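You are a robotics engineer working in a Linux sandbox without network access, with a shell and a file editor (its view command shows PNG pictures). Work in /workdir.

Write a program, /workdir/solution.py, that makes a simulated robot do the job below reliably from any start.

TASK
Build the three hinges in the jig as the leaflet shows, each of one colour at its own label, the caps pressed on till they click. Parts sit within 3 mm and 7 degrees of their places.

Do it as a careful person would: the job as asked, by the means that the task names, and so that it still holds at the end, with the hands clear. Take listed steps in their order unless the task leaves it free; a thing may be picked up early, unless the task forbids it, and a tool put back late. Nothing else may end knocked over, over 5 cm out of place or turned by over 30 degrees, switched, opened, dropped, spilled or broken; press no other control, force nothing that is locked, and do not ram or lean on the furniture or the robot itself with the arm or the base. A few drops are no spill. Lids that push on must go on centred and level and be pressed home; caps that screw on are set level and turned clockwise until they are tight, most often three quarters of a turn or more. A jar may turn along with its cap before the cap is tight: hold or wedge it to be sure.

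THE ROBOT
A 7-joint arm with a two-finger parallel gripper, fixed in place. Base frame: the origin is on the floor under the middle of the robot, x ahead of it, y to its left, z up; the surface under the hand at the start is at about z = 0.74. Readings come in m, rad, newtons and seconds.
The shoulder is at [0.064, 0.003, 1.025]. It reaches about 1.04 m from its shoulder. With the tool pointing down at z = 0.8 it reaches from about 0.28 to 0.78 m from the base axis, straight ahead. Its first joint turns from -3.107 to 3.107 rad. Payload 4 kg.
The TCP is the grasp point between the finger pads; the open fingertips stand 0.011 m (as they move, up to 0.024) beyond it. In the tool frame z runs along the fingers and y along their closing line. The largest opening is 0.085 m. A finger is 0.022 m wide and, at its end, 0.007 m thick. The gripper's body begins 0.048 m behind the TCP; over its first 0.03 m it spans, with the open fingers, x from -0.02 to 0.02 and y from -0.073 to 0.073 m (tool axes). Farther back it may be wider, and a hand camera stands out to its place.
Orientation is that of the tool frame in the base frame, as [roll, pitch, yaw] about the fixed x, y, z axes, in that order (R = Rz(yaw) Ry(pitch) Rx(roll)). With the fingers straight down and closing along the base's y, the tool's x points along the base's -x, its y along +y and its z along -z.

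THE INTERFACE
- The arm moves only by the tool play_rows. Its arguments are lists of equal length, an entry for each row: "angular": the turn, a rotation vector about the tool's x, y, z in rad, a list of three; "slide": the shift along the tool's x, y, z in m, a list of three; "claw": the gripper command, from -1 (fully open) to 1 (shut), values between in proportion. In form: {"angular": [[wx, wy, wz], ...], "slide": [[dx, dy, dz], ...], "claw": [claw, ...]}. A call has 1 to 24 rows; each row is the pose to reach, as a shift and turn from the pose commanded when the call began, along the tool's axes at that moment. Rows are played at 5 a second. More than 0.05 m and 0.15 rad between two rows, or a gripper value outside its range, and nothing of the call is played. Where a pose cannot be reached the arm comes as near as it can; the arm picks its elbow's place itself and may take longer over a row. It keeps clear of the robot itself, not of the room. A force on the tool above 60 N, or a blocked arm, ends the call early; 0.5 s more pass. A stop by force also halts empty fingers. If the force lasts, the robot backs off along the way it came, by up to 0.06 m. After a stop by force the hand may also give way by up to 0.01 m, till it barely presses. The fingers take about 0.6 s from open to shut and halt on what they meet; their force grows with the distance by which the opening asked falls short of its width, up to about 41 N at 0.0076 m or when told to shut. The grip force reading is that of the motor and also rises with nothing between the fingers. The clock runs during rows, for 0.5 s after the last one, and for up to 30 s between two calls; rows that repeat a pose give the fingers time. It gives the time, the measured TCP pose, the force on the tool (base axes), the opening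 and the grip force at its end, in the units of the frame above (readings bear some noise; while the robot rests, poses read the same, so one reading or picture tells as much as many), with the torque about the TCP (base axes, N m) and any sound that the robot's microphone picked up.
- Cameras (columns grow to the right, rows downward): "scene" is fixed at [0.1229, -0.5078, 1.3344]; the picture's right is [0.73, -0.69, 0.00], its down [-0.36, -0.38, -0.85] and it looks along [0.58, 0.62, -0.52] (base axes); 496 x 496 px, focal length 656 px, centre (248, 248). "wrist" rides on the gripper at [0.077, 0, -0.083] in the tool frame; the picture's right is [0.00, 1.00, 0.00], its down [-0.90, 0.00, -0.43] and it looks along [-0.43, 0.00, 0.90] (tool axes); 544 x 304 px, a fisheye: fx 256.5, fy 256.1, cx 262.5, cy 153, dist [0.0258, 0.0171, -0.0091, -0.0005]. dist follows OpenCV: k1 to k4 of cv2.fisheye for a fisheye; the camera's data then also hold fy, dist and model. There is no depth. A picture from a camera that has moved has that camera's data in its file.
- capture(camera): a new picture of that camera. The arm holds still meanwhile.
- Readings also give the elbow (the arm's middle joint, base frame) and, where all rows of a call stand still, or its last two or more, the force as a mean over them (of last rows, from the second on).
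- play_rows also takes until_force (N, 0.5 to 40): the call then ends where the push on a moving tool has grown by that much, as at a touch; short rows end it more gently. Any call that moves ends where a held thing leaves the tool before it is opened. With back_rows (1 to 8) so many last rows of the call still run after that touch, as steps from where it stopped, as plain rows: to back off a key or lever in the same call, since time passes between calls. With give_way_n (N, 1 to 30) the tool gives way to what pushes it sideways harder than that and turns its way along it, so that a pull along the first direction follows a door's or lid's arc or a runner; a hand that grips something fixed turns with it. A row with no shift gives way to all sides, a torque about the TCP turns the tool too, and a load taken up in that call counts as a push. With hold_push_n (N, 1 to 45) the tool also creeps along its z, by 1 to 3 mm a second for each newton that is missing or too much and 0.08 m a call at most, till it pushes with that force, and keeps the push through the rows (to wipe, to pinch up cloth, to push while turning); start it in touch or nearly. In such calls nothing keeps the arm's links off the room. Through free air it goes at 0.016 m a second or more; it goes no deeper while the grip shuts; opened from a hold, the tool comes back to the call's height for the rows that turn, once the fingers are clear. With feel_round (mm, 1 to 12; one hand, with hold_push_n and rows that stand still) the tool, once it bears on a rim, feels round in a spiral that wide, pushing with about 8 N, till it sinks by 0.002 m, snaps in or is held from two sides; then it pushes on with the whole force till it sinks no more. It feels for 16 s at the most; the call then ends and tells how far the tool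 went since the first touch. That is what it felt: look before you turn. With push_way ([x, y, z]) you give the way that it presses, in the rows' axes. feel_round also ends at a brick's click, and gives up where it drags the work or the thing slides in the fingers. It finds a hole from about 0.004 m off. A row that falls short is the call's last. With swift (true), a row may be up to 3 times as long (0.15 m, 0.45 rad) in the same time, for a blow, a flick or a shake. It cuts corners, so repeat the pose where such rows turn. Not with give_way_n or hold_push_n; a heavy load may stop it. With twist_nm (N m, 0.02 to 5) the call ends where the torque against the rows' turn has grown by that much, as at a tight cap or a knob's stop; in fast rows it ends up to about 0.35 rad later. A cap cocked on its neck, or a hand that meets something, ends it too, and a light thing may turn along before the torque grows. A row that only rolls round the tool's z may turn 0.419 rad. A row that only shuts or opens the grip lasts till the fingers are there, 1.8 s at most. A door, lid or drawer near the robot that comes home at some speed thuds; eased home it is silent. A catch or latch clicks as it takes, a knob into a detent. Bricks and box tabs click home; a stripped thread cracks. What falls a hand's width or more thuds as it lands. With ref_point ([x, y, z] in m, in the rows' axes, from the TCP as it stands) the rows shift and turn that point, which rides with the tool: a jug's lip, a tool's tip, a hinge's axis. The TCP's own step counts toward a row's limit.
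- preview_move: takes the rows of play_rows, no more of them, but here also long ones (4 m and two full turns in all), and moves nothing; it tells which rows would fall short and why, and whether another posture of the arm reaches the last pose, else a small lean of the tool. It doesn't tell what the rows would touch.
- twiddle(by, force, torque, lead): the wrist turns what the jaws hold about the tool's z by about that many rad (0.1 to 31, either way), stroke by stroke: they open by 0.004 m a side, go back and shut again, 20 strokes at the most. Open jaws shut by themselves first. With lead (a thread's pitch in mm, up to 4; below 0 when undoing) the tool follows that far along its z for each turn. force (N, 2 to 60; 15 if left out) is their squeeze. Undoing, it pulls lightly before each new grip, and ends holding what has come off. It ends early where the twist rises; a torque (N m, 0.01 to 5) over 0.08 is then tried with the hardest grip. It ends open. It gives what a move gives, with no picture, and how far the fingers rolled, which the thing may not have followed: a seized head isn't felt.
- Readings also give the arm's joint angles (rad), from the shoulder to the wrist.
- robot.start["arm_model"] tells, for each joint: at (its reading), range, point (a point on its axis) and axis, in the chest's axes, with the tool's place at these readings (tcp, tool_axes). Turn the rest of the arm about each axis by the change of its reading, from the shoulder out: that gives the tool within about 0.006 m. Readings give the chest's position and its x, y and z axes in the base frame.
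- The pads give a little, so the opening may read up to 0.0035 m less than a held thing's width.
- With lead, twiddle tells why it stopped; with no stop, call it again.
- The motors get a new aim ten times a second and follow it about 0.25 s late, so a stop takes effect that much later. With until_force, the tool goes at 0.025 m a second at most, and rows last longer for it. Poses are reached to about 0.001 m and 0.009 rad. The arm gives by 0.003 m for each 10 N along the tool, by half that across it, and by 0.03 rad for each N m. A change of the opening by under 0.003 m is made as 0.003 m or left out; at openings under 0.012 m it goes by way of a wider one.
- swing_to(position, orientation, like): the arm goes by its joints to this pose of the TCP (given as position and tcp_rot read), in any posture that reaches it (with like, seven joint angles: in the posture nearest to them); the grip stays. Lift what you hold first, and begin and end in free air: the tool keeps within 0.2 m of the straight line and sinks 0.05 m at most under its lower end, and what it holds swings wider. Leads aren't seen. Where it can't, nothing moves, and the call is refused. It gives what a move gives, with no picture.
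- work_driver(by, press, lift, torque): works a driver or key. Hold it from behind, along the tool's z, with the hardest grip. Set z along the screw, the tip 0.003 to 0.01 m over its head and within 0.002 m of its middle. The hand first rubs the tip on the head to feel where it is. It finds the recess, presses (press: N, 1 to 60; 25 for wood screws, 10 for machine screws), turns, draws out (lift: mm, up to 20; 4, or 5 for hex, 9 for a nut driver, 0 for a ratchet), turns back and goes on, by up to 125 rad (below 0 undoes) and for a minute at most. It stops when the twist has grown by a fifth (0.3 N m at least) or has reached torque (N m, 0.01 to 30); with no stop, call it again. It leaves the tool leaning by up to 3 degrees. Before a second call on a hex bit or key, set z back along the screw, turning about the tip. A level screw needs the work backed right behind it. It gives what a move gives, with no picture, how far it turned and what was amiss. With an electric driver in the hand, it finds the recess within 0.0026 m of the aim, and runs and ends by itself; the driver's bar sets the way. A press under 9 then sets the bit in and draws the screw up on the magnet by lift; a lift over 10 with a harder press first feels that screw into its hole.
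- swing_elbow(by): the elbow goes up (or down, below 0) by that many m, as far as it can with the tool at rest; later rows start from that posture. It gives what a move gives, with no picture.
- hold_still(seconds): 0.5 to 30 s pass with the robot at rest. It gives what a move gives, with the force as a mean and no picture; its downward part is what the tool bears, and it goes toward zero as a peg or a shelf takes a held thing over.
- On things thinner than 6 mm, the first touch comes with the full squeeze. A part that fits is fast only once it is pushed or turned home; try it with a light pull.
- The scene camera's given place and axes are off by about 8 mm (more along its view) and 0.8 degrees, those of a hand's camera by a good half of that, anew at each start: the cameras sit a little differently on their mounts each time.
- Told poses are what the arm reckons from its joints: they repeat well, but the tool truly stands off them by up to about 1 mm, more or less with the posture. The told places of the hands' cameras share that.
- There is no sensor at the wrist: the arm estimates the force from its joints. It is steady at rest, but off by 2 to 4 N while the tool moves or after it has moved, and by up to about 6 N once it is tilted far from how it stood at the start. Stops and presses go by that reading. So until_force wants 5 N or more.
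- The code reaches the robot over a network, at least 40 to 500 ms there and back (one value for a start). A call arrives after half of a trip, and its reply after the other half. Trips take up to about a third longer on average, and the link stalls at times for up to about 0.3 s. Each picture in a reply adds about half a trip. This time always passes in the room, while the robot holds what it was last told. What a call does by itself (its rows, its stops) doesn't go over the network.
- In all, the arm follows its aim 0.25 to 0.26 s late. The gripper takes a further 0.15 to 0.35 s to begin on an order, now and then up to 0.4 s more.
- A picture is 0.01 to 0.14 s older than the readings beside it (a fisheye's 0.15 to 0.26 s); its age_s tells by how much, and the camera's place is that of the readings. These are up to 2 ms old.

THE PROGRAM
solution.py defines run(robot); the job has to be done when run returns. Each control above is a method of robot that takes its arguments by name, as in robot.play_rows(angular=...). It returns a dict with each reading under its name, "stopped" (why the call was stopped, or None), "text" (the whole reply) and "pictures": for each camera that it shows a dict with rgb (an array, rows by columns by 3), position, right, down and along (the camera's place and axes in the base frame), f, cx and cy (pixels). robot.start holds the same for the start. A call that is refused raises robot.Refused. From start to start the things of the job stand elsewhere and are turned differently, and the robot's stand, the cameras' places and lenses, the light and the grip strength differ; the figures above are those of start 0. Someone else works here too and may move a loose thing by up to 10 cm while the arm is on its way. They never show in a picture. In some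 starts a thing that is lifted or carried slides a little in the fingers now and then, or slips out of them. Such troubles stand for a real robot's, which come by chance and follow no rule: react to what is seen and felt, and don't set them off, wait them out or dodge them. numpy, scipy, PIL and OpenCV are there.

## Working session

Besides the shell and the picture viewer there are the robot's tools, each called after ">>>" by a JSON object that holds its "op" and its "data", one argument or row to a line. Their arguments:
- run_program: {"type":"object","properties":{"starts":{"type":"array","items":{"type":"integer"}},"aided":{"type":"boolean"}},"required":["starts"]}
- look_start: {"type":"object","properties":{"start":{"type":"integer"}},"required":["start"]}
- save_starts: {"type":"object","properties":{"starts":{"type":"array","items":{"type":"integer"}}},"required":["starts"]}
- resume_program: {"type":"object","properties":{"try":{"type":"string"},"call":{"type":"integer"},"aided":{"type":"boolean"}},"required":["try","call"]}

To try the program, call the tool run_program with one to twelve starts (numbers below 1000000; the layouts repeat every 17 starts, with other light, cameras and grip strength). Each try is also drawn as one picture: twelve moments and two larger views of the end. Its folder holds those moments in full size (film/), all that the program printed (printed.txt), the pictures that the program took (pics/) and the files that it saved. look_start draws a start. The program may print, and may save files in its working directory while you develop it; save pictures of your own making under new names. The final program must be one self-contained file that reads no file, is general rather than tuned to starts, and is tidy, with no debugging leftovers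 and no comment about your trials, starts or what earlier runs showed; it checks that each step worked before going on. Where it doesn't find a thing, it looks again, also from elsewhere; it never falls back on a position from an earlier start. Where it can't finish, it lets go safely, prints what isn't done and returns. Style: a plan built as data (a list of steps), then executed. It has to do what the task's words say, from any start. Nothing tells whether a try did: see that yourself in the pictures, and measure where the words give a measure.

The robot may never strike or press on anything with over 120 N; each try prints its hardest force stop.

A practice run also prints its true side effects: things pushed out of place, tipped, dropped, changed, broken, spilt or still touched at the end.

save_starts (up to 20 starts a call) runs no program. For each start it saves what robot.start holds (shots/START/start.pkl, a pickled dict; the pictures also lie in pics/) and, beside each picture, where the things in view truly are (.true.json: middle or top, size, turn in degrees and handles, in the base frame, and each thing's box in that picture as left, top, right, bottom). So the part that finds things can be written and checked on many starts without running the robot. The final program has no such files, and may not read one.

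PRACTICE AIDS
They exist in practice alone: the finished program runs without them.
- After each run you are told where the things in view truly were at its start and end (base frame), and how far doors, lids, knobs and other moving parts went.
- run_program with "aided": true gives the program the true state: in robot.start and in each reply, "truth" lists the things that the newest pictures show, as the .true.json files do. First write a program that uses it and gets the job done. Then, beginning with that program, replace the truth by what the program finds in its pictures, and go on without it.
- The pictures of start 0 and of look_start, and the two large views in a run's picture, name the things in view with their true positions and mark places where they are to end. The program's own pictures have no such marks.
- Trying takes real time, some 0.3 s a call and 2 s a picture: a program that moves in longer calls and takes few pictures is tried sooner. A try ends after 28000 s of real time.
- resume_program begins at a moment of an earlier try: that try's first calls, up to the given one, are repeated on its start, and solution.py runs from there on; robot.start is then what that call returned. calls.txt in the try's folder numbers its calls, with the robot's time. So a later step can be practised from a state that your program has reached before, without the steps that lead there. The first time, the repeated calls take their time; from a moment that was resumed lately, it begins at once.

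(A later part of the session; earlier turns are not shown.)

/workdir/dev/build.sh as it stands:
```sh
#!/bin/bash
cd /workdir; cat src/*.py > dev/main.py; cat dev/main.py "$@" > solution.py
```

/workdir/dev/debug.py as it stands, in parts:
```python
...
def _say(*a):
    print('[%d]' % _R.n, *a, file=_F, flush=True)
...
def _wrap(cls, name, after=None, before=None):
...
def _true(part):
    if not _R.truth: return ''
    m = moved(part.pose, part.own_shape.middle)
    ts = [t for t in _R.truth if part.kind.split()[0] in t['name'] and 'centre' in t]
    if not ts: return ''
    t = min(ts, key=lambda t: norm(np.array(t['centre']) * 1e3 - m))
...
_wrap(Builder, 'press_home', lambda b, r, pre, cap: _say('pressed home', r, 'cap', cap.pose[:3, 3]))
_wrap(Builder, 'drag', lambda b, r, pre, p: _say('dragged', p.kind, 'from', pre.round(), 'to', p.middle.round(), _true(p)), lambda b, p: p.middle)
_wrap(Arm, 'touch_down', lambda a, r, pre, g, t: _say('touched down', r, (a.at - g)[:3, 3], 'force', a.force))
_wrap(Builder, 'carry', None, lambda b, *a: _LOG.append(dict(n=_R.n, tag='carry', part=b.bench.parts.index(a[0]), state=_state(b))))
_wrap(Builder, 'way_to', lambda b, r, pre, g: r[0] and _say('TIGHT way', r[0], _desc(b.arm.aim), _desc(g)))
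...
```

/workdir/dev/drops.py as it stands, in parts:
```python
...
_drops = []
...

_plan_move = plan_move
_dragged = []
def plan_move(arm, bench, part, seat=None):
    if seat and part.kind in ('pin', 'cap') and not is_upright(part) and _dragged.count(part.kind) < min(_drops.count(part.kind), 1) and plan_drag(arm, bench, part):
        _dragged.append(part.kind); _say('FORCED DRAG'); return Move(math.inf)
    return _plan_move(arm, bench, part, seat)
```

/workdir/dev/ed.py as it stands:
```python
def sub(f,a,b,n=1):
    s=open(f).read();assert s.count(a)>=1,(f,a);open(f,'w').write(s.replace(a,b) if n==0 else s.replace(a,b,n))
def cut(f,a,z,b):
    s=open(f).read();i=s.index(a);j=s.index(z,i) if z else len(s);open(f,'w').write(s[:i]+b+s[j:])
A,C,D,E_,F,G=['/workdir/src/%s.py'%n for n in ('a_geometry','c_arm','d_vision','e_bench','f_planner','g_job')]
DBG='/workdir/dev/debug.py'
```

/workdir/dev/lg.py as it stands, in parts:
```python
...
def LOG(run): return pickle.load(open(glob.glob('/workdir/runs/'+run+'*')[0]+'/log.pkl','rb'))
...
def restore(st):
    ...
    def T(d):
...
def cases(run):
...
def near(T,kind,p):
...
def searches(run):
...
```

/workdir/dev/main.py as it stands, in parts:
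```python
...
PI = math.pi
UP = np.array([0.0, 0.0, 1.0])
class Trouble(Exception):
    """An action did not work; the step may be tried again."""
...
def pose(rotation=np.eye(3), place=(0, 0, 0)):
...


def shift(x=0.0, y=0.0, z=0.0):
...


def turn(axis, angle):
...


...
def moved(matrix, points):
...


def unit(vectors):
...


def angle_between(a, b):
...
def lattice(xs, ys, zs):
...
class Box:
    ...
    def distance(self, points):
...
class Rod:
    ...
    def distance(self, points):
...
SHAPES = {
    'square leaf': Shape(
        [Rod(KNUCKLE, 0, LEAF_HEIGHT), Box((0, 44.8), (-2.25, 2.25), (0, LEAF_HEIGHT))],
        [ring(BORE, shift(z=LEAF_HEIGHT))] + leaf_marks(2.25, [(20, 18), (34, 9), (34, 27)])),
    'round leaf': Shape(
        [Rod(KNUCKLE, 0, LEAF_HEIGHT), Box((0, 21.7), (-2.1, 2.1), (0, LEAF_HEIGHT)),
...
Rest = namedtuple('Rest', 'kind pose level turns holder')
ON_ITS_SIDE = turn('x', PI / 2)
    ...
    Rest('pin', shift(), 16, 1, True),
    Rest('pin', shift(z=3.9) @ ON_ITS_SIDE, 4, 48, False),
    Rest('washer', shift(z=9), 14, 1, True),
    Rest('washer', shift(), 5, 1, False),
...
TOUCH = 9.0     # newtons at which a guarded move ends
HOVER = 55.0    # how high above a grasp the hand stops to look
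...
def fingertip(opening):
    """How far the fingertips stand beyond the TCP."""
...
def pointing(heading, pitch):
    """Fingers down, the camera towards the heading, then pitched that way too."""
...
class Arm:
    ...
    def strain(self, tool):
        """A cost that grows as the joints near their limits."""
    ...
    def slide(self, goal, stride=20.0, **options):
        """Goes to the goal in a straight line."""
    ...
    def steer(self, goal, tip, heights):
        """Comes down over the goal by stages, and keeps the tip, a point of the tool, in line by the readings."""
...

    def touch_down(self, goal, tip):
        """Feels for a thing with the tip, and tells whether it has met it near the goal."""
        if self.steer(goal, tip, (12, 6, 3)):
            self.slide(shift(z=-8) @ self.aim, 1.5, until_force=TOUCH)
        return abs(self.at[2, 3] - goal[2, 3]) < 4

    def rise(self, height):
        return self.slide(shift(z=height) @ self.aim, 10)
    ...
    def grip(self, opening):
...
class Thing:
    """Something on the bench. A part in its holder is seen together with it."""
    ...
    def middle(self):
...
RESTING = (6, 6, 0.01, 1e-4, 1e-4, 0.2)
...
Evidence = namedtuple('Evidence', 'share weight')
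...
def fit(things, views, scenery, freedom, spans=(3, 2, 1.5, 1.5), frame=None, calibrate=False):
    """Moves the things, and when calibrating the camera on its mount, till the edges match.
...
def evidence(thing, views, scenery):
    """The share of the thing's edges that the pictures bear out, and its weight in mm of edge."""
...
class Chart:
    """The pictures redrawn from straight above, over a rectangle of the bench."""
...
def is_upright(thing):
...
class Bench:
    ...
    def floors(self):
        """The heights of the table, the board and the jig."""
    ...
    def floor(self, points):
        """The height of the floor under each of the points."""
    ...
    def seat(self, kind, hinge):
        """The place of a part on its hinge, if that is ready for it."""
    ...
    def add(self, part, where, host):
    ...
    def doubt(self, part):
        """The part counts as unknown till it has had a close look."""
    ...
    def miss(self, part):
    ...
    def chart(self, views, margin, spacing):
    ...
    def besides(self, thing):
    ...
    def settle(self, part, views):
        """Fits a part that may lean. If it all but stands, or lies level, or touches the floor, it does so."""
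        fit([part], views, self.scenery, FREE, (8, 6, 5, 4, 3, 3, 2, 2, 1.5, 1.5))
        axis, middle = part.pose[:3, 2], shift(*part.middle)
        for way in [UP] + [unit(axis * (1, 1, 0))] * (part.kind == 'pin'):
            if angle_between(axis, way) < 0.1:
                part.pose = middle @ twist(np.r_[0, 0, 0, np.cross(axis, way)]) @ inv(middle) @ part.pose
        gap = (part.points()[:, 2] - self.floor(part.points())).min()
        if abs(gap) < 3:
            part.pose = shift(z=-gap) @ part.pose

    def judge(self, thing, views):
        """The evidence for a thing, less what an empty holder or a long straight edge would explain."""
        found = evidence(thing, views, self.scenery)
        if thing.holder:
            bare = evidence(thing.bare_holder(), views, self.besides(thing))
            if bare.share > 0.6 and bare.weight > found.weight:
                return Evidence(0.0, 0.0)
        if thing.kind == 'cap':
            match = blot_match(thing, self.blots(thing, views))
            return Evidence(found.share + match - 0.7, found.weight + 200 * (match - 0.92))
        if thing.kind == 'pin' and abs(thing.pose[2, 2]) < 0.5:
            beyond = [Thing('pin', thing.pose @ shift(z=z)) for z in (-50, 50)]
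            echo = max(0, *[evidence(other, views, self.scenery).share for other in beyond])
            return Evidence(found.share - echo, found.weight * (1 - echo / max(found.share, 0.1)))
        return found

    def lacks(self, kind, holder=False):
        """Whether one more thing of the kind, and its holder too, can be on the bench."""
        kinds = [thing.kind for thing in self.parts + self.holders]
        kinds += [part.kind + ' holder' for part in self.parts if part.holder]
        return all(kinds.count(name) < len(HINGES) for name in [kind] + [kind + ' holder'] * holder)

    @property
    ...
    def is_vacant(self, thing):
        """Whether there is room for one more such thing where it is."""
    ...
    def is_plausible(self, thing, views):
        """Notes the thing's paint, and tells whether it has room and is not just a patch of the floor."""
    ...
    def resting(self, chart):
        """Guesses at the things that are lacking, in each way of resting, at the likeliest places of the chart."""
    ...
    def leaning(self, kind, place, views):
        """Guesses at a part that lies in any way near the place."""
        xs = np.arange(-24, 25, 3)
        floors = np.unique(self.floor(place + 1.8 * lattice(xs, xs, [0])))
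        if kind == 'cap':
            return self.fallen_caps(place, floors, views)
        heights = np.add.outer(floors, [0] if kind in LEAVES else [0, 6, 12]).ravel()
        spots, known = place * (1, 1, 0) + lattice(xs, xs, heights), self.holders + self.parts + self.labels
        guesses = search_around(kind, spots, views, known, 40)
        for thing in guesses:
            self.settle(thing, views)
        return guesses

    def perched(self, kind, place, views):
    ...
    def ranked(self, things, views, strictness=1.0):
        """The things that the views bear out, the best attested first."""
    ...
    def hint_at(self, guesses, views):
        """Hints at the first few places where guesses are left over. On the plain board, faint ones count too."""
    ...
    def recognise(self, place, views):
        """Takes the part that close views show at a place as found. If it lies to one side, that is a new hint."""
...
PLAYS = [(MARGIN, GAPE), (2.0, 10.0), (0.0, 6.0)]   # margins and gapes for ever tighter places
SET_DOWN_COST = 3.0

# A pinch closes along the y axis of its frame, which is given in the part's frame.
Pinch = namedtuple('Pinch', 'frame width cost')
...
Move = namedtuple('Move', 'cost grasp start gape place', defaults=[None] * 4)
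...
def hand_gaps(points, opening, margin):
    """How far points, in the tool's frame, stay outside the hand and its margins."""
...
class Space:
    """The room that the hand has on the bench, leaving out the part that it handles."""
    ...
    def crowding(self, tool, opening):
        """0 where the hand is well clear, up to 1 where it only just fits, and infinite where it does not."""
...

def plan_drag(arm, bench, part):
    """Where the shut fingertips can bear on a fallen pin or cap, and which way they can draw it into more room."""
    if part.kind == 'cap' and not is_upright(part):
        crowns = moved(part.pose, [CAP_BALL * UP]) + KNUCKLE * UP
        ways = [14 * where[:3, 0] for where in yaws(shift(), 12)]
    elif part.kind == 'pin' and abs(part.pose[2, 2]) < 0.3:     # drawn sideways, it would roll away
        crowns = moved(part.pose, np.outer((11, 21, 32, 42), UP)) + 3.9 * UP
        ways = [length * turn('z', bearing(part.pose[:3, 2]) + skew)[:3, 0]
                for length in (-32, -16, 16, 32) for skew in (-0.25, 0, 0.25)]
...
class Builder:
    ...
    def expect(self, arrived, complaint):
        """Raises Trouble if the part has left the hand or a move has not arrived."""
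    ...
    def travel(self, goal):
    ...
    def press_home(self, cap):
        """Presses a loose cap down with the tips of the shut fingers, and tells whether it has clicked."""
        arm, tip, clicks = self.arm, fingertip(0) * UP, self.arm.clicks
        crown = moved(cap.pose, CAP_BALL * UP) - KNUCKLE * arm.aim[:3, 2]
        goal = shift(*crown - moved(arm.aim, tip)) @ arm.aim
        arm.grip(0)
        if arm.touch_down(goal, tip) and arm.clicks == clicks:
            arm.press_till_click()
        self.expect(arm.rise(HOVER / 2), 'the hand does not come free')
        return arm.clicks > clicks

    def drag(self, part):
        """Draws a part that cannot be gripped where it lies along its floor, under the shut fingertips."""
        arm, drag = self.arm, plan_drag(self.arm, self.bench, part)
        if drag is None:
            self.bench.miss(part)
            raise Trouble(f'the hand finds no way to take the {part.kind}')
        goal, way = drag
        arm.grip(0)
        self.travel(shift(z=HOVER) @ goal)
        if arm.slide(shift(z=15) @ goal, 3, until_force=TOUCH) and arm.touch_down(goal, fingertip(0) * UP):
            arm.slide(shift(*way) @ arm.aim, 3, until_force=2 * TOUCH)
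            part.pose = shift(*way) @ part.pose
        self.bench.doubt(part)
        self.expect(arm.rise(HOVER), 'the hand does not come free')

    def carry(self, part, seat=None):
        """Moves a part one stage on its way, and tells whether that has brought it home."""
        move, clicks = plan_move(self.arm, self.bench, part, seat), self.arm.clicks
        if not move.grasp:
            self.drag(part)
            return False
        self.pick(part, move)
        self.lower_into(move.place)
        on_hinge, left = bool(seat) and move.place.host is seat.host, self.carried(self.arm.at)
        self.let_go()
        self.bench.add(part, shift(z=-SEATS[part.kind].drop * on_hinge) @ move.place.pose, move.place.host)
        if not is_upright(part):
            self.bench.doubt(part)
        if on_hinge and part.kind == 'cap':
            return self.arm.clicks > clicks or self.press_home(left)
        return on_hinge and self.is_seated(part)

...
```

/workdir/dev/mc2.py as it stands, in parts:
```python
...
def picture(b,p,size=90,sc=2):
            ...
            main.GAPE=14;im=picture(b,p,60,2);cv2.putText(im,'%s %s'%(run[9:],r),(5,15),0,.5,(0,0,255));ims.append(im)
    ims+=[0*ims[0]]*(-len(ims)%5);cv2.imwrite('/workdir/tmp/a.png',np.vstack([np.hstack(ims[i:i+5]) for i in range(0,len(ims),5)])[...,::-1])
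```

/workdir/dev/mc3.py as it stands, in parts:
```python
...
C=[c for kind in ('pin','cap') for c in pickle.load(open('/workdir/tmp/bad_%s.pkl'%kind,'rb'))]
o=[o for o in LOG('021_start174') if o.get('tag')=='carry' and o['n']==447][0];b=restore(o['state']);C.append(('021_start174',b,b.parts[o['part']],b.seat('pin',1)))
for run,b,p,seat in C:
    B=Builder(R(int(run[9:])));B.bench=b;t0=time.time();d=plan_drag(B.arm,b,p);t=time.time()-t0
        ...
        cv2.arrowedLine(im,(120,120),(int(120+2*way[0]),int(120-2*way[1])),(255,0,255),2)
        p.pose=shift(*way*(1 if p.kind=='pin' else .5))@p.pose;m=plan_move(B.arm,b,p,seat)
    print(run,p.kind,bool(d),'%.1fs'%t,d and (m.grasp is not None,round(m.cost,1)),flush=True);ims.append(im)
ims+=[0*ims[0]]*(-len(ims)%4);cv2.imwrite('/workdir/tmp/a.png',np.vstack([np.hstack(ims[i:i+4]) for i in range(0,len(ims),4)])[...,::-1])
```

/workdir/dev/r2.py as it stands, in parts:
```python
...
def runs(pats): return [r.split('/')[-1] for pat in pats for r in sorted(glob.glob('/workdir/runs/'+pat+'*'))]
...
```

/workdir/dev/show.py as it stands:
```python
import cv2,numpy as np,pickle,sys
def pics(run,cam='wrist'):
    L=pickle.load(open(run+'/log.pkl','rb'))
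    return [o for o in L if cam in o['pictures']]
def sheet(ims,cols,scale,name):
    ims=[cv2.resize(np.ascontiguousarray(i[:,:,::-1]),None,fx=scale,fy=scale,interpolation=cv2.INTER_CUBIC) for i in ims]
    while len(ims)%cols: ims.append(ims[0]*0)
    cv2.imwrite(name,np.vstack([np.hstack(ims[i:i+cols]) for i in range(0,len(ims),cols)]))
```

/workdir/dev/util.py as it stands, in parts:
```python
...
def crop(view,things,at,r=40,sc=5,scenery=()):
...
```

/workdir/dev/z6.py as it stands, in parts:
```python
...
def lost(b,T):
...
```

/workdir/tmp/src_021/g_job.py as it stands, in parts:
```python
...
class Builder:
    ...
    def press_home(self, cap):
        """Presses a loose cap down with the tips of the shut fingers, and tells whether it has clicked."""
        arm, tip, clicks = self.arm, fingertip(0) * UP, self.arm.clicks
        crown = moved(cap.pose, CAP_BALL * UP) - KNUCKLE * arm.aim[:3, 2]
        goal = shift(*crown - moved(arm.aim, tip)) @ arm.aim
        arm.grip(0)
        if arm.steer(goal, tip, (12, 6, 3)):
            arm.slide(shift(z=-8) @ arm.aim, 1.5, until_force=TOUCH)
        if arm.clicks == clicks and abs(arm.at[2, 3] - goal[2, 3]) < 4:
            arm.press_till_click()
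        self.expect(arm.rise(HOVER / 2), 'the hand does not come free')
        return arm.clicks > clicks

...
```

```bash
cd /workdir && cat dev/util.py | head -40; dev/py - <<'E'
from mc2 import *
from lg import *
rows=[]
for n,b,p,vs,T in cases('022_start191'):
    if n!=432: continue
    t=Thing('pin',shift(389,-556,b.floors[2]))
    fit([t],vs,b.scenery,RESTING);print(t.middle,b.judge(t,vs),[round(float(evidence(t,[v],b.scenery).share),2) for v in vs],b.is_vacant(t),b.is_plausible(t,vs))
    G=b.leaning('pin',p,vs)
    for g in b.ranked(G,vs,.5)[:5]: print(g.middle.round(),round(math.degrees(angle_between(g.pose[:3,2],UP))),np.round(b.judge(g,vs),2),b.is_vacant(g))
    rows.append(np.hstack([crop(v,[t],t.middle,50,3,b.scenery) for v in (vs*2)[:4]]));break
for n,b,p,vs,T in cases('022_start178'):
    if n!=994: continue
    o=[o for o in LOG('022_start178') if o.get('tag')=='carry' and o['n']==994][0];b=restore(o['state']);t=b.parts[o['part']]
    im=cv2.resize(picture(b,t,75,2),(300,300))
    rows.append(np.hstack([crop(v,[t],t.middle,75,2,b.scenery) for v in (vs*2)[:3]]+[im]));break
cv2.imwrite('/workdir/tmp/a.png',np.vstack(rows)[...,::-1])
E
```

```text
import sys,pickle,json,time,glob
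sys.path.insert(0,'/workdir/dev')
from main import *
import main
from show import sheet
np.set_printoptions(suppress=True,precision=2,linewidth=170)
def truth(k):
    T={}
    for c in ('scene','wrist'):
        for t in json.load(open('/workdir/shots/%d/pics/000_%s.true.json'%(k%17,c)))['things']:
            if 'centre' in t: T[(t['name'],tuple(t['centre']))]=t
    return list(T.values())
def draw(view,things,scenery=(),sc=3,col=(255,0,0)):
    im=cv2.resize(view.picture['rgb'],None,fx=sc,fy=sc,interpolation=cv2.INTER_CUBIC).copy()
    for t in things:
        P,uv,n,_=view.trace(t,scenery)
        for p in uv: cv2.circle(im,tuple(np.round((p+.5)*sc-.5).astype(int)),1 if sc>3 else 0,col,-1)
    return im
def crop(view,things,at,r=40,sc=5,scenery=()):
    im=draw(view,things,scenery,sc);c=(view.pixels(np.array([at]))[0]*sc).astype(int)
    im=cv2.copyMakeBorder(im,*[r*sc]*4,cv2.BORDER_CONSTANT)
    c=np.clip(c,0,np.array(im.shape[1::-1])-2*r*sc)
    return im[c[1]:c[1]+2*r*sc,c[0]:c[0]+2*r*sc]
[ 388.5  -555.71  798.45] Evidence(share=np.float64(0.6002576500123651), weight=np.float64(38.97640912626742)) [0.0, 0.53, 0.73, 0.54] True True
[ 388. -556.  805.] 0 [ 0.36 16.01] True
[ 388. -555.  810.] 0 [ 0.35 13.75] True
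[ 388. -556.  810.] 0 [ 0.35 12.78] True
[ 388. -556.  802.] 0 [0.26 4.73] True
[ 385. -571.  775.] 55 [ 0.21 -0.51] False
```

View /workdir/tmp/a.png

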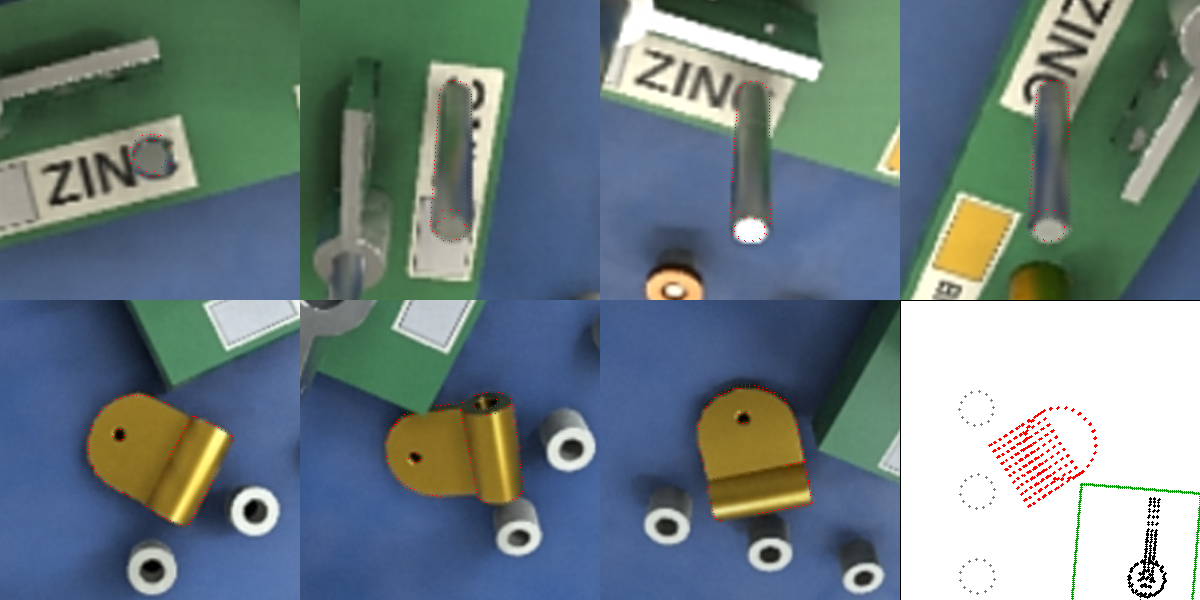

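```bash
cd /workdir && dev/py - <<'E'
from ed import *
cut(F,'def plan_drag(',None,'''def plan_push(arm, bench, part):
    """Where the shut fingertips can come down beside a wedged part, and the way to push it into more room."""
    space, points, xs = Space(bench, part, 0.0), part.points(), np.arange(-48, 49, 3)
    spots = part.middle * (1, 1, 0) + lattice(xs, xs, [points[:, 2].min() + 2])
    beside = abs(KDTree(points[:, :2]).query(spots[:, :2])[0] - 12.5) < 2.5
    spots = spots[beside & (abs(spots[:, 2] - 2 - bench.floor(spots)) < 2)]
    hands = [shift(z=11 * abs(math.sin(pitch))) @ pointing(heading, pitch) @ shift(z=-fingertip(0))
             for pitch in (0, -0.4, 0.4) for heading in np.radians(range(0, 360, 15))]

    def room(push):
        gaps = [other.distance(points + t * push[1]) for other in bench.besides(part) for t in (0.4, 0.8)]
        return np.minimum(np.min(gaps, 0), 15).mean() + min(np.min(gaps), 0)

    pushes = [(spot, PUSH * unit((part.middle - spot) * (1, 1, 0))) for spot in spots]
    for spot, way in sorted(pushes, key=room, reverse=True):
        steps = (0 * way, way, way / 2, HOVER / 2 * UP, way + HOVER / 2 * UP, HOVER * UP)
        for tool in sorted((shift(*spot) @ hand for hand in hands), key=arm.strain):
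            if (arm.strain(tool) < math.inf and hand_gaps(moved(inv(tool), points), 0, 2.5).min() > 1.5
                    and all(space.crowding(shift(*step) @ tool, 0) < math.inf for step in steps)):
                return tool, way
    return None
''')
sub(F,"SET_DOWN_COST = 3.0\n","SET_DOWN_COST = 3.0\nPUSH = 24.0         # how far the fingertips go to push a wedged part free\n")
sub(C,'''    def touch_down(self, goal, tip):
        """Feels for a thing with the tip, and tells whether it has met it near the goal."""
        if self.steer(goal, tip, (12, 6, 3)):
            self.slide(shift(z=-8) @ self.aim, 1.5, until_force=TOUCH)
        return abs(self.at[2, 3] - goal[2, 3]) < 4

''','')
sub(G,'''        if arm.touch_down(goal, tip) and arm.clicks == clicks:
''','''        if arm.steer(goal, tip, (12, 6, 3)):
            arm.slide(shift(z=-8) @ arm.aim, 1.5, until_force=TOUCH)
        if arm.clicks == clicks and abs(arm.at[2, 3] - goal[2, 3]) < 4:
''')
cut(G,'    def drag(self, part):','    def carry(self','''    def push_free(self, part):
        """Pushes a part that cannot be gripped where it is along its floor, with the shut fingertips."""
        arm, push = self.arm, None if part.holder else plan_push(self.arm, self.bench, part)
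        if push is None:
            self.bench.miss(part)
            raise Trouble(f'the hand finds no way to take the {part.kind}')
        goal, way = push
        arm.grip(0)
        self.travel(shift(z=HOVER) @ goal)
        if arm.steer(goal, fingertip(0) * UP, (HOVER - 10, 25, 10, 0)):
            arm.slide(shift(*way) @ arm.aim, 2.5, until_force=TOUCH)
            part.pose = shift(*0.75 * (arm.at - goal)[:3, 3]) @ part.pose
        self.bench.doubt(part)
        self.expect(arm.rise(HOVER), 'the hand does not come free')

''')
sub(G,'self.drag(part)','self.push_free(part)')
sub(E_,'''        if abs(gap) < 3:
            part.pose = shift(z=-gap) @ part.pose
''','''        if abs(gap) < 3 or is_upright(part):
            part.pose = shift(z=-gap) @ part.pose
''')
sub(A,"    Rest('pin', shift(z=3.9) @ ON_ITS_SIDE, 4, 48, False),\n","    Rest('pin', shift(), 53, 1, False),\n    Rest('pin', shift(z=3.9) @ ON_ITS_SIDE, 4, 48, False),\n")
s=open(DBG).read();i=s.index("_wrap(Builder, 'drag'");j=s.index("_wrap(Builder, 'carry',")
open(DBG,'w').write(s[:i]+"_wrap(Builder, 'push_free', lambda b, r, pre, p: _say('pushed', p.kind, 'from', pre.round(), 'to', p.middle.round(), _true(p)), lambda b, p: p.middle)\n"+s[j:])
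s=open('/workdir/dev/drops.py').read();s=s[:s.index('_plan_move = plan_move')]+'''_plan_move = plan_move
_pushed = []
def plan_move(arm, bench, part, seat=None):
    if seat and not part.holder and _pushed.count(part.kind) < min(_drops.count(part.kind), 1) and part.middle[2] < 785 and plan_push(arm, bench, part):
        _pushed.append(part.kind); _say('FORCED PUSH'); return Move(math.inf)
    return _plan_move(arm, bench, part, seat)
''';open('/workdir/dev/drops.py','w').write(s)
s=open('/workdir/dev/mc3.py').read().replace('plan_drag','plan_push').replace("(1 if p.kind=='pin' else .5)",".75").replace("for run,b,p,seat in C:","o=[o for o in LOG('022_start178') if o.get('tag')=='carry' and o['n']==994][0];b=restore(o['state']);C.append(('022_start178',b,b.parts[o['part']],b.seat('round leaf',1)))\nfor run,b,p,seat in C:").replace('%4','%5').replace('i+4','i+5').replace('len(ims),4','len(ims),5')
open('/workdir/dev/mc3.py','w').write(s)
E
bash dev/build.sh dev/debug.py; dev/py dev/mc3.py; dev/py - <<'E'
from lg import *
for n,b,p,vs,T in cases('022_start191'):
    if n in (432,509,586,666):
        pre=list(b.parts);b.hints=[];b.recognise(p,vs);print(n,[(q.kind,q.middle.round(),q.pose[2,2].round(2),np.round(b.judge(q,vs),2)) for q in b.parts if q not in pre],b.hints)
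    if n>666: break
for n,b,new,old,T in searches('022_start191'):
    b.hints=[];t0=time.time();b.hint_at(b.resting(b.chart(new,110,1.3)),new);print(n,np.round(b.hints).tolist(),round(time.time()-t0))
    if n>1000: break
E
```

```text
020_start100 pin True 4.3s (False, inf)
020_start106 pin True 6.3s (False, inf)
021_start182 pin True 0.7s (True, np.float64(7.7))
021_start171 pin True 0.5s (False, inf)
020_start106 cap True 0.5s (False, inf)
020_start149 cap True 0.6s (False, inf)
021_start171 cap True 3.1s (False, inf)
021_start174 pin True 0.2s (False, inf)
022_start178 round leaf True 0.3s (True, np.float64(10.4))
432 [('pin', array([ 388., -556.,  798.]), np.float64(1.0), array([ 0.6 , 38.21]))] []
509 [] [array([ 387.83, -555.8 ,  798.45])]
586 [('pin', array([ 338., -794.,  755.]), np.float64(0.59), array([ 0.38, 21.83]))] []
666 [('pin', array([ 343., -790.,  747.]), np.float64(0.54), array([ 0.56, 44.72]))] []
463 [[513.0, -231.0, 776.0]] 13
565 [[513.0, -231.0, 776.0], [326.0, -806.0, 754.0]] 13
649 [[512.0, -232.0, 776.0], [330.0, -802.0, 754.0]] 12
722 [[512.0, -232.0, 776.0]] 12
976 [[519.0, -225.0, 776.0], [388.0, -555.0, 798.0], [352.0, -720.0, 754.0]] 13
1254 [[515.0, -233.0, 776.0], [343.0, -736.0, 754.0]] 12
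```

View /workdir/tmp/a.png

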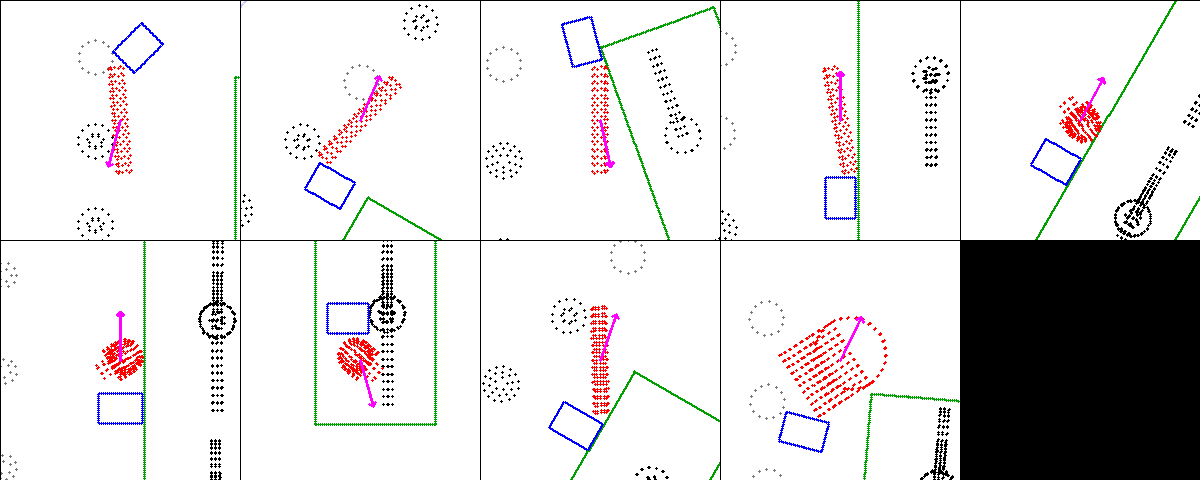

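```bash
cd /workdir && dev/py - <<'E'
from ed import *
sub(E_,'''    def judge(self, thing, views):
''','''    def floats(self, part):
        """Whether the part is a slanting pin that has nothing to lean on."""
        points, axis = part.points(), part.pose[:3, 2]
        upper = points[(points - part.middle) @ axis * np.sign(axis[2]) > -3]
        props = [(slab, upper) for slab in self.slabs] + [(other, points) for other in self.holders + self.parts]
        return (part.kind == 'pin' and 0.01 < abs(axis[2]) < 0.999
                and all(prop.distance(near).min() > 2.5 for prop, near in props))

    def judge(self, thing, views):
''')
sub(E_,'''            self.settle(thing, views)
        return guesses
''','''            self.settle(thing, views)
        return [thing for thing in guesses if not self.floats(thing)]
''')
E
bash dev/build.sh dev/debug.py; grep -n "def lost" -A8 dev/z6.py; cat > dev/r3.py <<'E'
"close looks while a pin is lacking"
from r2 import *
for run in runs(sys.argv[1:]):
    if not os.path.exists('/workdir/runs/'+run+'/log.pkl') or not any('state' in o for o in LOG(run)): continue
    seen=set()
    for n,b,p,vs,T in cases(run):
        key=(len(b.parts),sum(q.placed for q in b.parts),tuple((p[:2]//20).astype(int)))
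        if key in seen or not b.lacks('pin') or len(b.parts)<13 or not T: continue
        seen.add(key)
        there=[(nm,c) for nm,c in lost(b,T) if norm((c-p)[:2])<45 and 'pin' in nm];pre=list(b.parts);b.hints=[]
        b.recognise(p,vs);new=[q for q in b.parts if q not in pre]
        def d(x): return min([norm(x-c) for _,c in there] or [99])
        tl=[t['tilt'] for t in T if there and norm(np.array(t['centre'])*1e3-there[0][1])<.1]
        if there or new or b.hints: print(run[1:3],run[9:],n,[round(norm((c-p)[:2])) for nm,c in there],tl[:1],'->',['%s%s d%.1f t%.0f e%.2f'%(q.kind,'+h'*q.holder,d(moved(q.pose,q.own_shape.middle)),math.degrees(angle_between(q.pose[:3,2],UP)),b.judge(q,vs)[0]) for q in new],['hint d%.0f'%d(h) for h in b.hints],flush=True)
E
sed -i '1a import os' dev/r3.py; (dev/py dev/r3.py 022 > tmp/o1.txt 2>&1 &) ; timeout 570 dev/py dev/r3.py 021 > tmp/o2.txt 2>&1; cat tmp/o1.txt tmp/o2.txt
```

```text
3:def lost(b,T):
4-    out=[]
5-    for t in T:
6-        if 'jig' in t['name'] or not any(k in t['name'] for k in ('square','round','pin','washer','cap')): continue
7-        c=np.array(t['centre'])*1e3
8-        if all(norm(moved(p.pose,p.own_shape.middle)-c)>9 for p in b.parts) and all(norm(c-d)>5 for _,d in out): out.append((t['name']+' %d'%t['tilt'],c))
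9-    return out
10-def rank(hs,c): return next((i for i,h in enumerate(hs) if norm((h-c)[:2])<28),None)
11-def all_searches(pats):
22 174 408 [1] [90] -> ['pin d2.2 t82 e0.45'] []
22 174 433 [31] [90] -> [] []
22 174 513 [6] [90] -> ['pin d0.7 t90 e0.62'] []
22 174 552 [0] [90] -> ['pin d0.6 t90 e0.48'] []
22 174 609 [] [] -> [] ['hint d99']
22 174 624 [4] [90] -> ['pin d1.0 t90 e0.58'] []
22 174 664 [1] [90] -> ['pin d0.7 t90 e0.58'] []
22 178 187 [41] [90] -> [] ['hint d1']
22 178 202 [1] [90] -> ['pin d1.8 t90 e0.58'] []
22 178 276 [1] [90] -> ['pin d1.1 t90 e0.55'] []
22 178 332 [22] [90] -> [] ['hint d2']
22 178 352 [2] [90] -> ['pin d1.5 t90 e0.55'] []
22 191 379 [1] [0] -> ['pin d0.9 t0 e0.58'] []
22 191 432 [1] [0] -> ['pin d1.1 t0 e0.60'] []
22 191 509 [35] [0] -> [] ['hint d1']
22 191 586 [] [] -> ['pin d99.0 t54 e0.38'] []
22 191 1686 [21] [0] -> [] ['hint d1']
22 197 217 [1] [90] -> ['pin d1.8 t90 e0.54'] []
22 197 245 [31] [90] -> [] ['hint d1']
22 197 265 [1] [90] -> ['pin d1.2 t90 e0.59'] []
22 197 322 [38] [90] -> [] ['hint d8']
22 197 342 [8] [90] -> ['pin d1.1 t90 e0.60'] []
22 197 386 [1] [90] -> ['pin d0.8 t90 e0.54'] []
22 203 350 [0] [90] -> ['pin d1.2 t90 e0.61'] []
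22 203 378 [31] [90] -> [] ['hint d1']
22 203 476 [25] [114] -> [] ['hint d8']
22 203 496 [7] [114] -> ['pin d6.1 t69 e0.42'] []
22 209 432 [2] [90] -> ['pin d1.1 t90 e0.50'] []
22 209 455 [31] [90] -> [] ['hint d1']
22 209 509 [1] [90] -> ['pin d0.5 t90 e0.45'] []
22 209 567 [25] [113] -> [] []
21 160 302 [36] [90] -> [] ['hint d1']
21 160 316 [1] [90] -> ['pin d1.2 t90 e0.53'] []
21 160 509 [5] [90] -> ['pin d1.3 t90 e0.47'] []
21 171 174 [1] [0] -> ['pin d0.9 t0 e0.62'] []
21 171 226 [27] [111] -> [] []
21 171 241 [2] [111] -> ['pin d1.0 t68 e0.49'] []
21 174 372 [44] [90] -> [] []
21 174 416 [1] [90] -> ['pin d4.5 t83 e0.49'] []
21 174 756 [26, 0] [90] -> ['pin+h d1.1 t0 e0.63'] ['hint d4']
21 174 947 [4] [90] -> ['pin d4.5 t83 e0.52'] []
21 178 289 [0] [90] -> ['pin d1.6 t90 e0.51'] []
21 178 335 [2] [90] -> ['pin d1.0 t90 e0.62'] []
21 178 466 [14] [90] -> ['pin d1.1 t90 e0.55'] []
21 178 511 [1] [90] -> ['pin d1.0 t90 e0.59'] []
21 182 172 [3] [0] -> ['pin d2.3 t0 e0.47'] []
21 182 225 [1] [0] -> ['pin d2.3 t0 e0.53'] []
21 186 333 [26] [90] -> [] ['hint d5']
21 186 348 [5] [90] -> ['pin d5.4 t71 e0.38'] []
21 186 378 [33] [90] -> [] ['hint d3']
21 186 392 [3] [90] -> ['pin d1.2 t90 e0.63'] []
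21 186 439 [2] [90] -> ['pin d1.5 t90 e0.63'] []
21 186 478 [23] [90] -> [] ['hint d1']
21 186 498 [1] [90] -> ['pin d1.4 t90 e0.58'] []
```

```bash
cd /workdir && dev/py - <<'E'
from lg import *
for run,ns in (('021_start174',(416,431,462,947)),('021_start186',(348,)),('022_start174',(408,)),('021_start171',(241,)),('022_start203',(496,)),('022_start209',(567,600,616)),('022_start191',(586,))):
    for n,b,p,vs,T in cases(run):
        if n not in ns: continue
        G=b.resting(Chart(vs,shift(*p),45,45))+b.leaning('pin',p,vs);G=[g for g in b.ranked(filter(b.is_vacant,G),vs,.7) if g.kind=='pin']
        t=near(T,'pin',p);c=np.array(t['centre'])*1e3
        f=lambda g:'d%.1f t%.0f e%.2f w%.0f'%(norm(g.middle-c),math.degrees(angle_between(g.pose[:3,2],UP)),*b.judge(g,vs))
        print(run[1:],n,t['tilt'],'level',[f(g) for g in G if abs(g.pose[2,2])<.01][:2],'slant',[f(g) for g in G if abs(g.pose[2,2])>.01][:3],flush=True)
E
sed -n '/^\[567\]/,/===== washer 0/p' runs/022_start209/trace.txt | cut -c1-140 | grep -v "TROUBLE in [cm]" | head -30
```

```text
21_start174 416 90 level ['d1.0 t90 e0.47 w29', 'd1.6 t90 e0.44 w25'] slant ['d4.5 t83 e0.48 w30', 'd3.8 t82 e0.43 w25', 'd5.1 t79 e0.43 w25']
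21_start174 431 90 level ['d1.5 t90 e0.49 w31', 'd1.6 t90 e0.49 w31'] slant ['d4.1 t83 e0.50 w32', 'd4.7 t80 e0.44 w27', 'd8.6 t70 e0.40 w23']
21_start174 462 90 level ['d1.4 t90 e0.49 w31', 'd1.6 t90 e0.49 w30'] slant ['d6.9 t74 e0.38 w19', 'd8.4 t73 e0.38 w19', 'd13.5 t58 e0.27 w6']
21_start174 947 90 level ['d3.8 t90 e0.47 w27', 'd3.2 t90 e0.45 w26'] slant ['d4.5 t83 e0.52 w34', 'd5.5 t78 e0.41 w24', 'd8.5 t71 e0.40 w22']
21_start186 348 90 level ['d16.1 t90 e0.26 w4'] slant ['d7.0 t77 e0.36 w18', 'd6.6 t65 e0.36 w17', 'd5.4 t71 e0.38 w16']
22_start174 408 90 level ['d0.6 t90 e0.43 w28', 'd0.6 t90 e0.42 w27'] slant ['d2.2 t82 e0.45 w30', 'd1.8 t84 e0.44 w28', 'd0.8 t80 e0.42 w25']
21_start171 241 111 level ['d5.1 t90 e0.33 w16', 'd2.7 t90 e0.33 w15'] slant ['d1.0 t68 e0.50 w36', 'd1.0 t67 e0.50 w36', 'd1.4 t69 e0.41 w24']
22_start203 496 114 level ['d11.1 t90 e0.32 w9', 'd10.9 t90 e0.28 w6'] slant ['d6.1 t69 e0.41 w25', 'd2.2 t65 e0.41 w24', 'd4.9 t71 e0.30 w12']
22_start209 567 113 level ['d10.4 t90 e0.26 w6', 'd4.7 t90 e0.27 w5'] slant ['d6.8 t62 e0.28 w11', 'd1.3 t70 e0.29 w9', 'd5.8 t54 e0.31 w9']
22_start191 586 0 level [] slant ['d189.6 t77 e0.35 w23', 'd184.0 t54 e0.38 w22', 'd184.0 t48 e0.38 w21']
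[567] recognise [387. 515. 763.] 13s []
[598] search 0 known 14 hints [[466, 534, 777], [637, 237, 0], [518, 492, 0], [601, 434, 0]]
[613] recognise [466. 534. 785.] 6s []
[631] recognise [637. 237. 763.] 6s []
[648] recognise [518. 492. 785.] 9s []
[664] recognise [601. 434. 785.] 9s []
[664] plan c0.4 g0.4 w8 r642 p0 h60 -> r720 p0 h40 square leaf
[668] locate [-0.01  0.09  0.  ] e0.65 off [ 0.6 -0.7  1.1] tilt 0/0
[674] picked w 7.9 grip change [-0.03  0.   -0.18  0.    0.    0.  ]
[677] in hand foot [-0.16 -0.06 -0.09] turn [0.5  2.94 0.  ] e0.84 off [-0.  -1.1  0.2] tilt 0/0
[677] host shift [ 0.63 -0.14  0.  ] goal [556.54 457.56 827.6 ]
[682] lowered: foot off [ 0.04 -0.01 -0.4 ] force [ 1.3 -0.2  0.3] w 7.9
[686] seat True [-0.02 -0.09  0.   -3.18 -7.58 -0.  ] e0.52 off [-0.7 -0.4  1.1] tilt 0/0
[686] ===== pin 2
[717] search 0 known 14 hints [[638, 236, 0], [640, 596, 0], [603, 432, 0]]
[732] recognise [638. 236. 763.] 10s []
[752] recognise [640. 596. 753.] 5s []
[767] recognise [603. 432. 785.] 6s []
[832] search 1 known 14 hints [[409, 506, 755], [492, 552, 755], [629, 422, 777], [427, 551, 755]]
[849] recognise [409. 506. 763.] 6s ['pin e0.38 off [ 0.8 -0.   0.8] tilt 113/68']
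[849] plan c2.3 g1.2 w8 r649 p-51 h153 -> r634 p16 h75 pin holder
[853] TROUBLE in locate the pin is not where it should be
[853] TROUBLE in pick the pin is not where it should be
[855] ===== pin 2
[870] recognise [411. 506. 763.] 7s []
[901] search 0 known 14 hints [[464, 536, 777], [638, 236, 0], [601, 434, 0], [408, 506, 0]]
[914] recognise [464. 536. 785.] 6s []
[932] recognise [638. 236. 763.] 5s []
[947] recognise [601. 434. 785.] 18s []
[961] recognise [408. 506. 763.] 9s []
```

```bash
cd /workdir && sed -n '/^\[961\]/,/===== washer 0/p' runs/022_start209/trace.txt | cut -c1-140 | grep -v "TROUBLE in [cm]" | head -24; dev/py - <<'E'
from lg import *
rows=[]
for run,ns in (('022_start209',(567,870,961)),('022_start203',(496,)),('021_start186',(348,))):
    for n,b,p,vs,T in cases(run):
        if n not in ns: continue
        t=near(T,'pin',p);c=np.array(t['centre'])*1e3
        best=None
        for yaw in np.linspace(0,2*PI,36,endpoint=False):
            g=Thing('pin',shift(*c)@turn('z',yaw)@turn('y',math.radians(t['tilt']))@shift(z=-26.5))
            fit([g],vs,b.scenery,(1,1,1,.03,.03,.1));e=b.judge(g,vs)
            if best is None or e.weight>best[0].weight: best=e,g
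        e,g=best;full=evidence(Thing('rod',g.pose,shape=SHAPES['pin']),vs,b.scenery)
        print(run[1:],n,np.round(e,2),'raw',np.round(evidence(g,vs,b.scenery),2),'full',np.round(full,2),[round(float(evidence(g,[v],b.scenery).share),2) for v in vs],b.is_vacant(g),b.floats(g))
        rows.append(np.hstack([crop(v,[g],g.middle,40,3,b.scenery) for v in (vs*2)[:4]]))
cv2.imwrite('/workdir/tmp/a.png',np.vstack(rows)[...,::-1])
E
```

```text
[961] recognise [408. 506. 763.] 9s []
[1026] search 1 known 14 hints [[491, 552, 755], [409, 506, 755], [628, 423, 777], [547, 479, 777]]
[1046] recognise [491. 552. 763.] 8s []
[1063] recognise [409. 506. 763.] 8s ['pin e0.38 off [-1.5  0.6  1.5] tilt 113/90']
[1063] plan c10.6 g2.7 w8 r645 p-25 h-19 -> r496 p-25 h-0 None
[1068] locate [-0.67  2.08 -0.  ] e0.32 off [-2.3  2.4  1.9] tilt 113/90
[1074] picked w 7.9 grip change [-0.42  0.   -0.81  0.   -0.    0.  ]
[1077] in hand foot [ 0.11 -0.37  0.02] turn [ 0.41 -1.18  0.78] e0.55 off [-4.9  0.3  1.1] tilt 114/90
[1077] host shift [0. 0. 0.] goal [420.82 260.89 768.78]
[1082] lowered: foot off [ 0.87  0.55 -2.08] force [-1.7 -0.2  6. ] w 7.9
[1101] recognise [419. 261. 753.] 5s ['pin e0.49 off [-0.3  0.4  0.3] tilt 90/90']
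[1101] plan c3.1 g1.7 w8 r516 p-41 h0 -> r646 p49 h150 pin holder
[1106] locate [ 0.92  1.55 -0.  ] e0.60 off [0.6 1.5 0.7] tilt 90/90
[1111]     touch [445.6 261.8 765.4]
[1113] floor felt -0.7 at off [0.57 0.35 0.47]
[1115] picked w 7.9 grip change [ 0.19  0.   -0.79  0.   -0.    0.  ]
[1121] in hand foot [ 0.15  0.25 -3.35] turn [ -2.46   4.16 -11.99] e0.40 off [ 2.1 -0.7  3.4] tilt 2/1
[1121] host shift [ 0.43 -0.21  0.  ] goal [435.74 476.16 795.41]
[1126] lowered: foot off [ 0.46 -0.26  2.44] force [-0.9 -1.6  6.4] w 7.9
[1128] plan c0.4 g0.4 w8 r642 p0 h60 -> r700 p0 h55 square leaf
[1134] locate [0.04 0.26 0.  ] e0.58 off [ 0.6 -0.5  1.1] tilt 0/0
[1140] picked w 7.9 grip change [-0.7   0.   -0.03  0.    0.    0.  ]
[1143] in hand foot [-0.42  0.13 -0.05] turn [-2.1  -0.84  0.05] e0.60 off [ 0.5 -0.4  0.6] tilt 0/0
[1143] host shift [ 0.06 -0.06  0.  ] goal [473.64 514.23 827.26]
22_start209 567 [ 0.34 15.05] raw [ 0.34 15.05] full [0.22 0.2 ] [0.32, 0.45, 0.32, 0.26] True False
22_start209 870 [ 0.39 21.66] raw [ 0.39 21.66] full [0.25 4.19] [0.4, 0.59, 0.37, 0.2] True False
22_start209 961 [ 0.38 21.3 ] raw [ 0.39 21.56] full [0.25 4.15] [0.48, 0.55, 0.37, 0.15] True False
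22_start203 496 [ 0.36 18.34] raw [ 0.36 18.34] full [ 0.19 -3.88] [0.5, 0.58, 0.24, 0.11] True False
21_start186 348 [ 0.37 19.21] raw [ 0.37 19.54] full [ 0.31 13.57] [0.44, 0.36, 0.43, 0.27] True False
```

View /workdir/tmp/a.png

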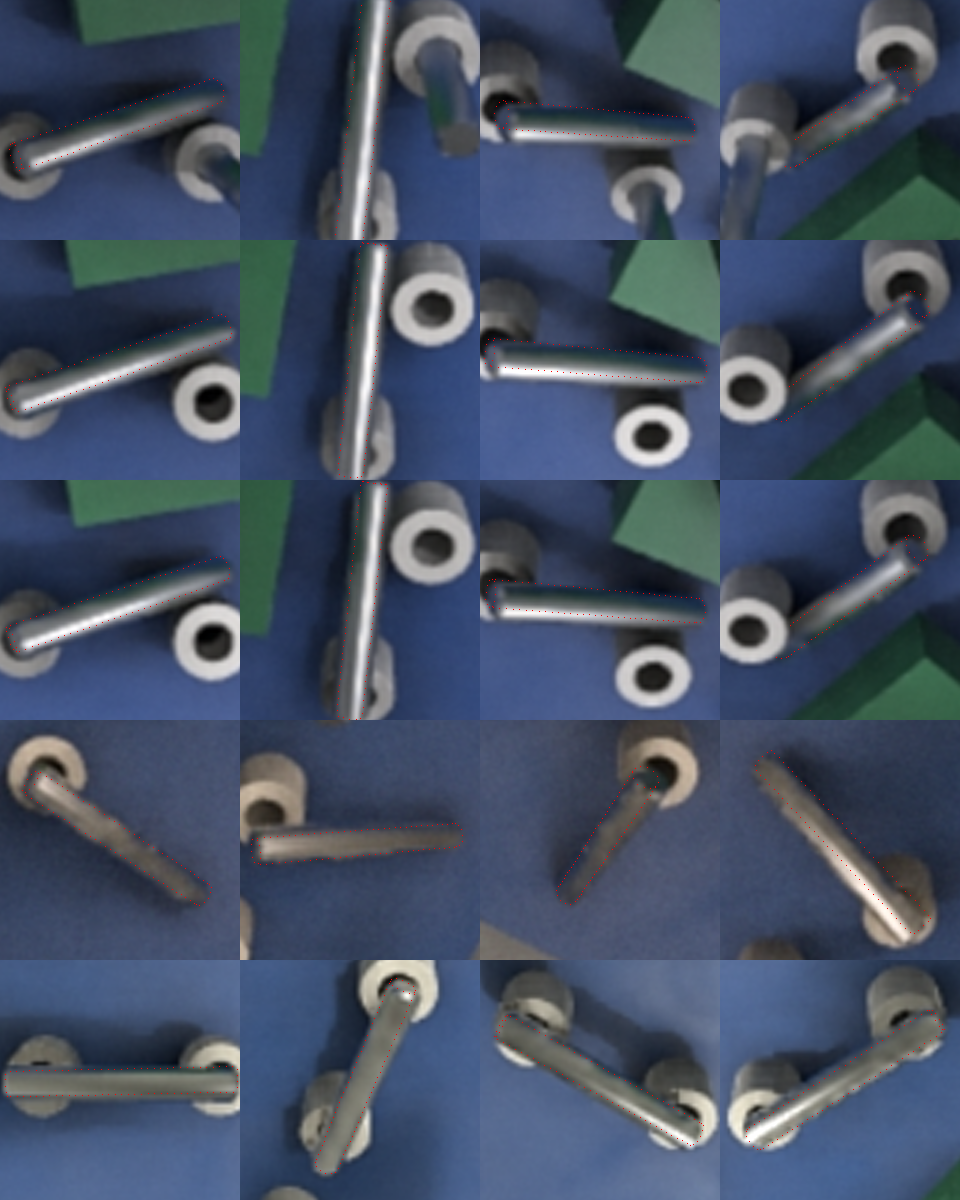

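```bash
cd /workdir && dev/py - <<'E'
from ed import *
cut(E_,"        if thing.kind == 'pin' and abs(thing.pose[2, 2]) < 0.5:\n            beyond","    def lacks(",'''        if thing.kind == 'pin' and abs(thing.pose[2, 2]) < 0.5:
            beyond = [Thing('pin', thing.pose @ shift(z=z)) for z in (-50, 50)]
            echo = max(0, *[evidence(other, views, self.scenery).share for other in beyond])
            share, weight = found.share - echo, found.weight * (1 - echo / max(found.share, 0.1))
            # A pin is likely to topple onto a holder, and unlikely to slant anywhere else.
            mouths = [moved(holder.pose, 16 * UP) for holder in self.holders if holder.kind == 'pin holder']
            if mouths and thing.distance(mouths).min() < 3:
                return Evidence(share + 0.07, weight + 8)
            return Evidence(share, weight * (0.75 if abs(thing.pose[2, 2]) > 0.01 else 1))
        return found

''')
E
bash dev/build.sh dev/debug.py; cp tmp/o1.txt tmp/p1.txt; cp tmp/o2.txt tmp/p2.txt; (dev/py dev/r3.py 022 > tmp/o1.txt 2>&1 &) ; timeout 570 dev/py dev/r3.py 021 > tmp/o2.txt 2>&1; sleep 5; diff tmp/p1.txt tmp/o1.txt | grep '^[<>]'; diff tmp/p2.txt tmp/o2.txt | grep '^[<>]'; pgrep -f r3.py
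```

```text
< 22 174 408 [1] [90] -> ['pin d2.2 t82 e0.45'] []
> 22 174 408 [1] [90] -> ['pin d0.6 t90 e0.42'] []
< 22 203 496 [7] [114] -> ['pin d6.1 t69 e0.42'] []
> 22 203 496 [7] [114] -> ['pin d6.7 t84 e0.41'] []
< 22 209 849 [1] [113] -> ['pin d1.1 t68 e0.38'] []
< 22 209 1101 [6] [90] -> ['pin d0.6 t90 e0.49'] []
< 21 171 226 [27] [111] -> [] []
> 21 171 226 [27] [111] -> [] ['hint d4']
< 21 174 416 [1] [90] -> ['pin d4.5 t83 e0.49'] []
< 21 174 756 [26, 0] [90] -> ['pin+h d1.1 t0 e0.63'] ['hint d4']
< 21 174 947 [4] [90] -> ['pin d4.5 t83 e0.52'] []
> 21 174 416 [1] [90] -> ['pin d1.0 t90 e0.45'] []
> 21 174 756 [26, 0] [90] -> ['pin+h d1.1 t0 e0.63'] ['hint d3']
> 21 174 947 [4] [90] -> ['pin d3.8 t90 e0.47'] []
< 21 186 348 [5] [90] -> ['pin d5.4 t71 e0.38'] []
> 21 186 348 [5] [90] -> ['pin d7.0 t77 e0.42'] []
11506
```

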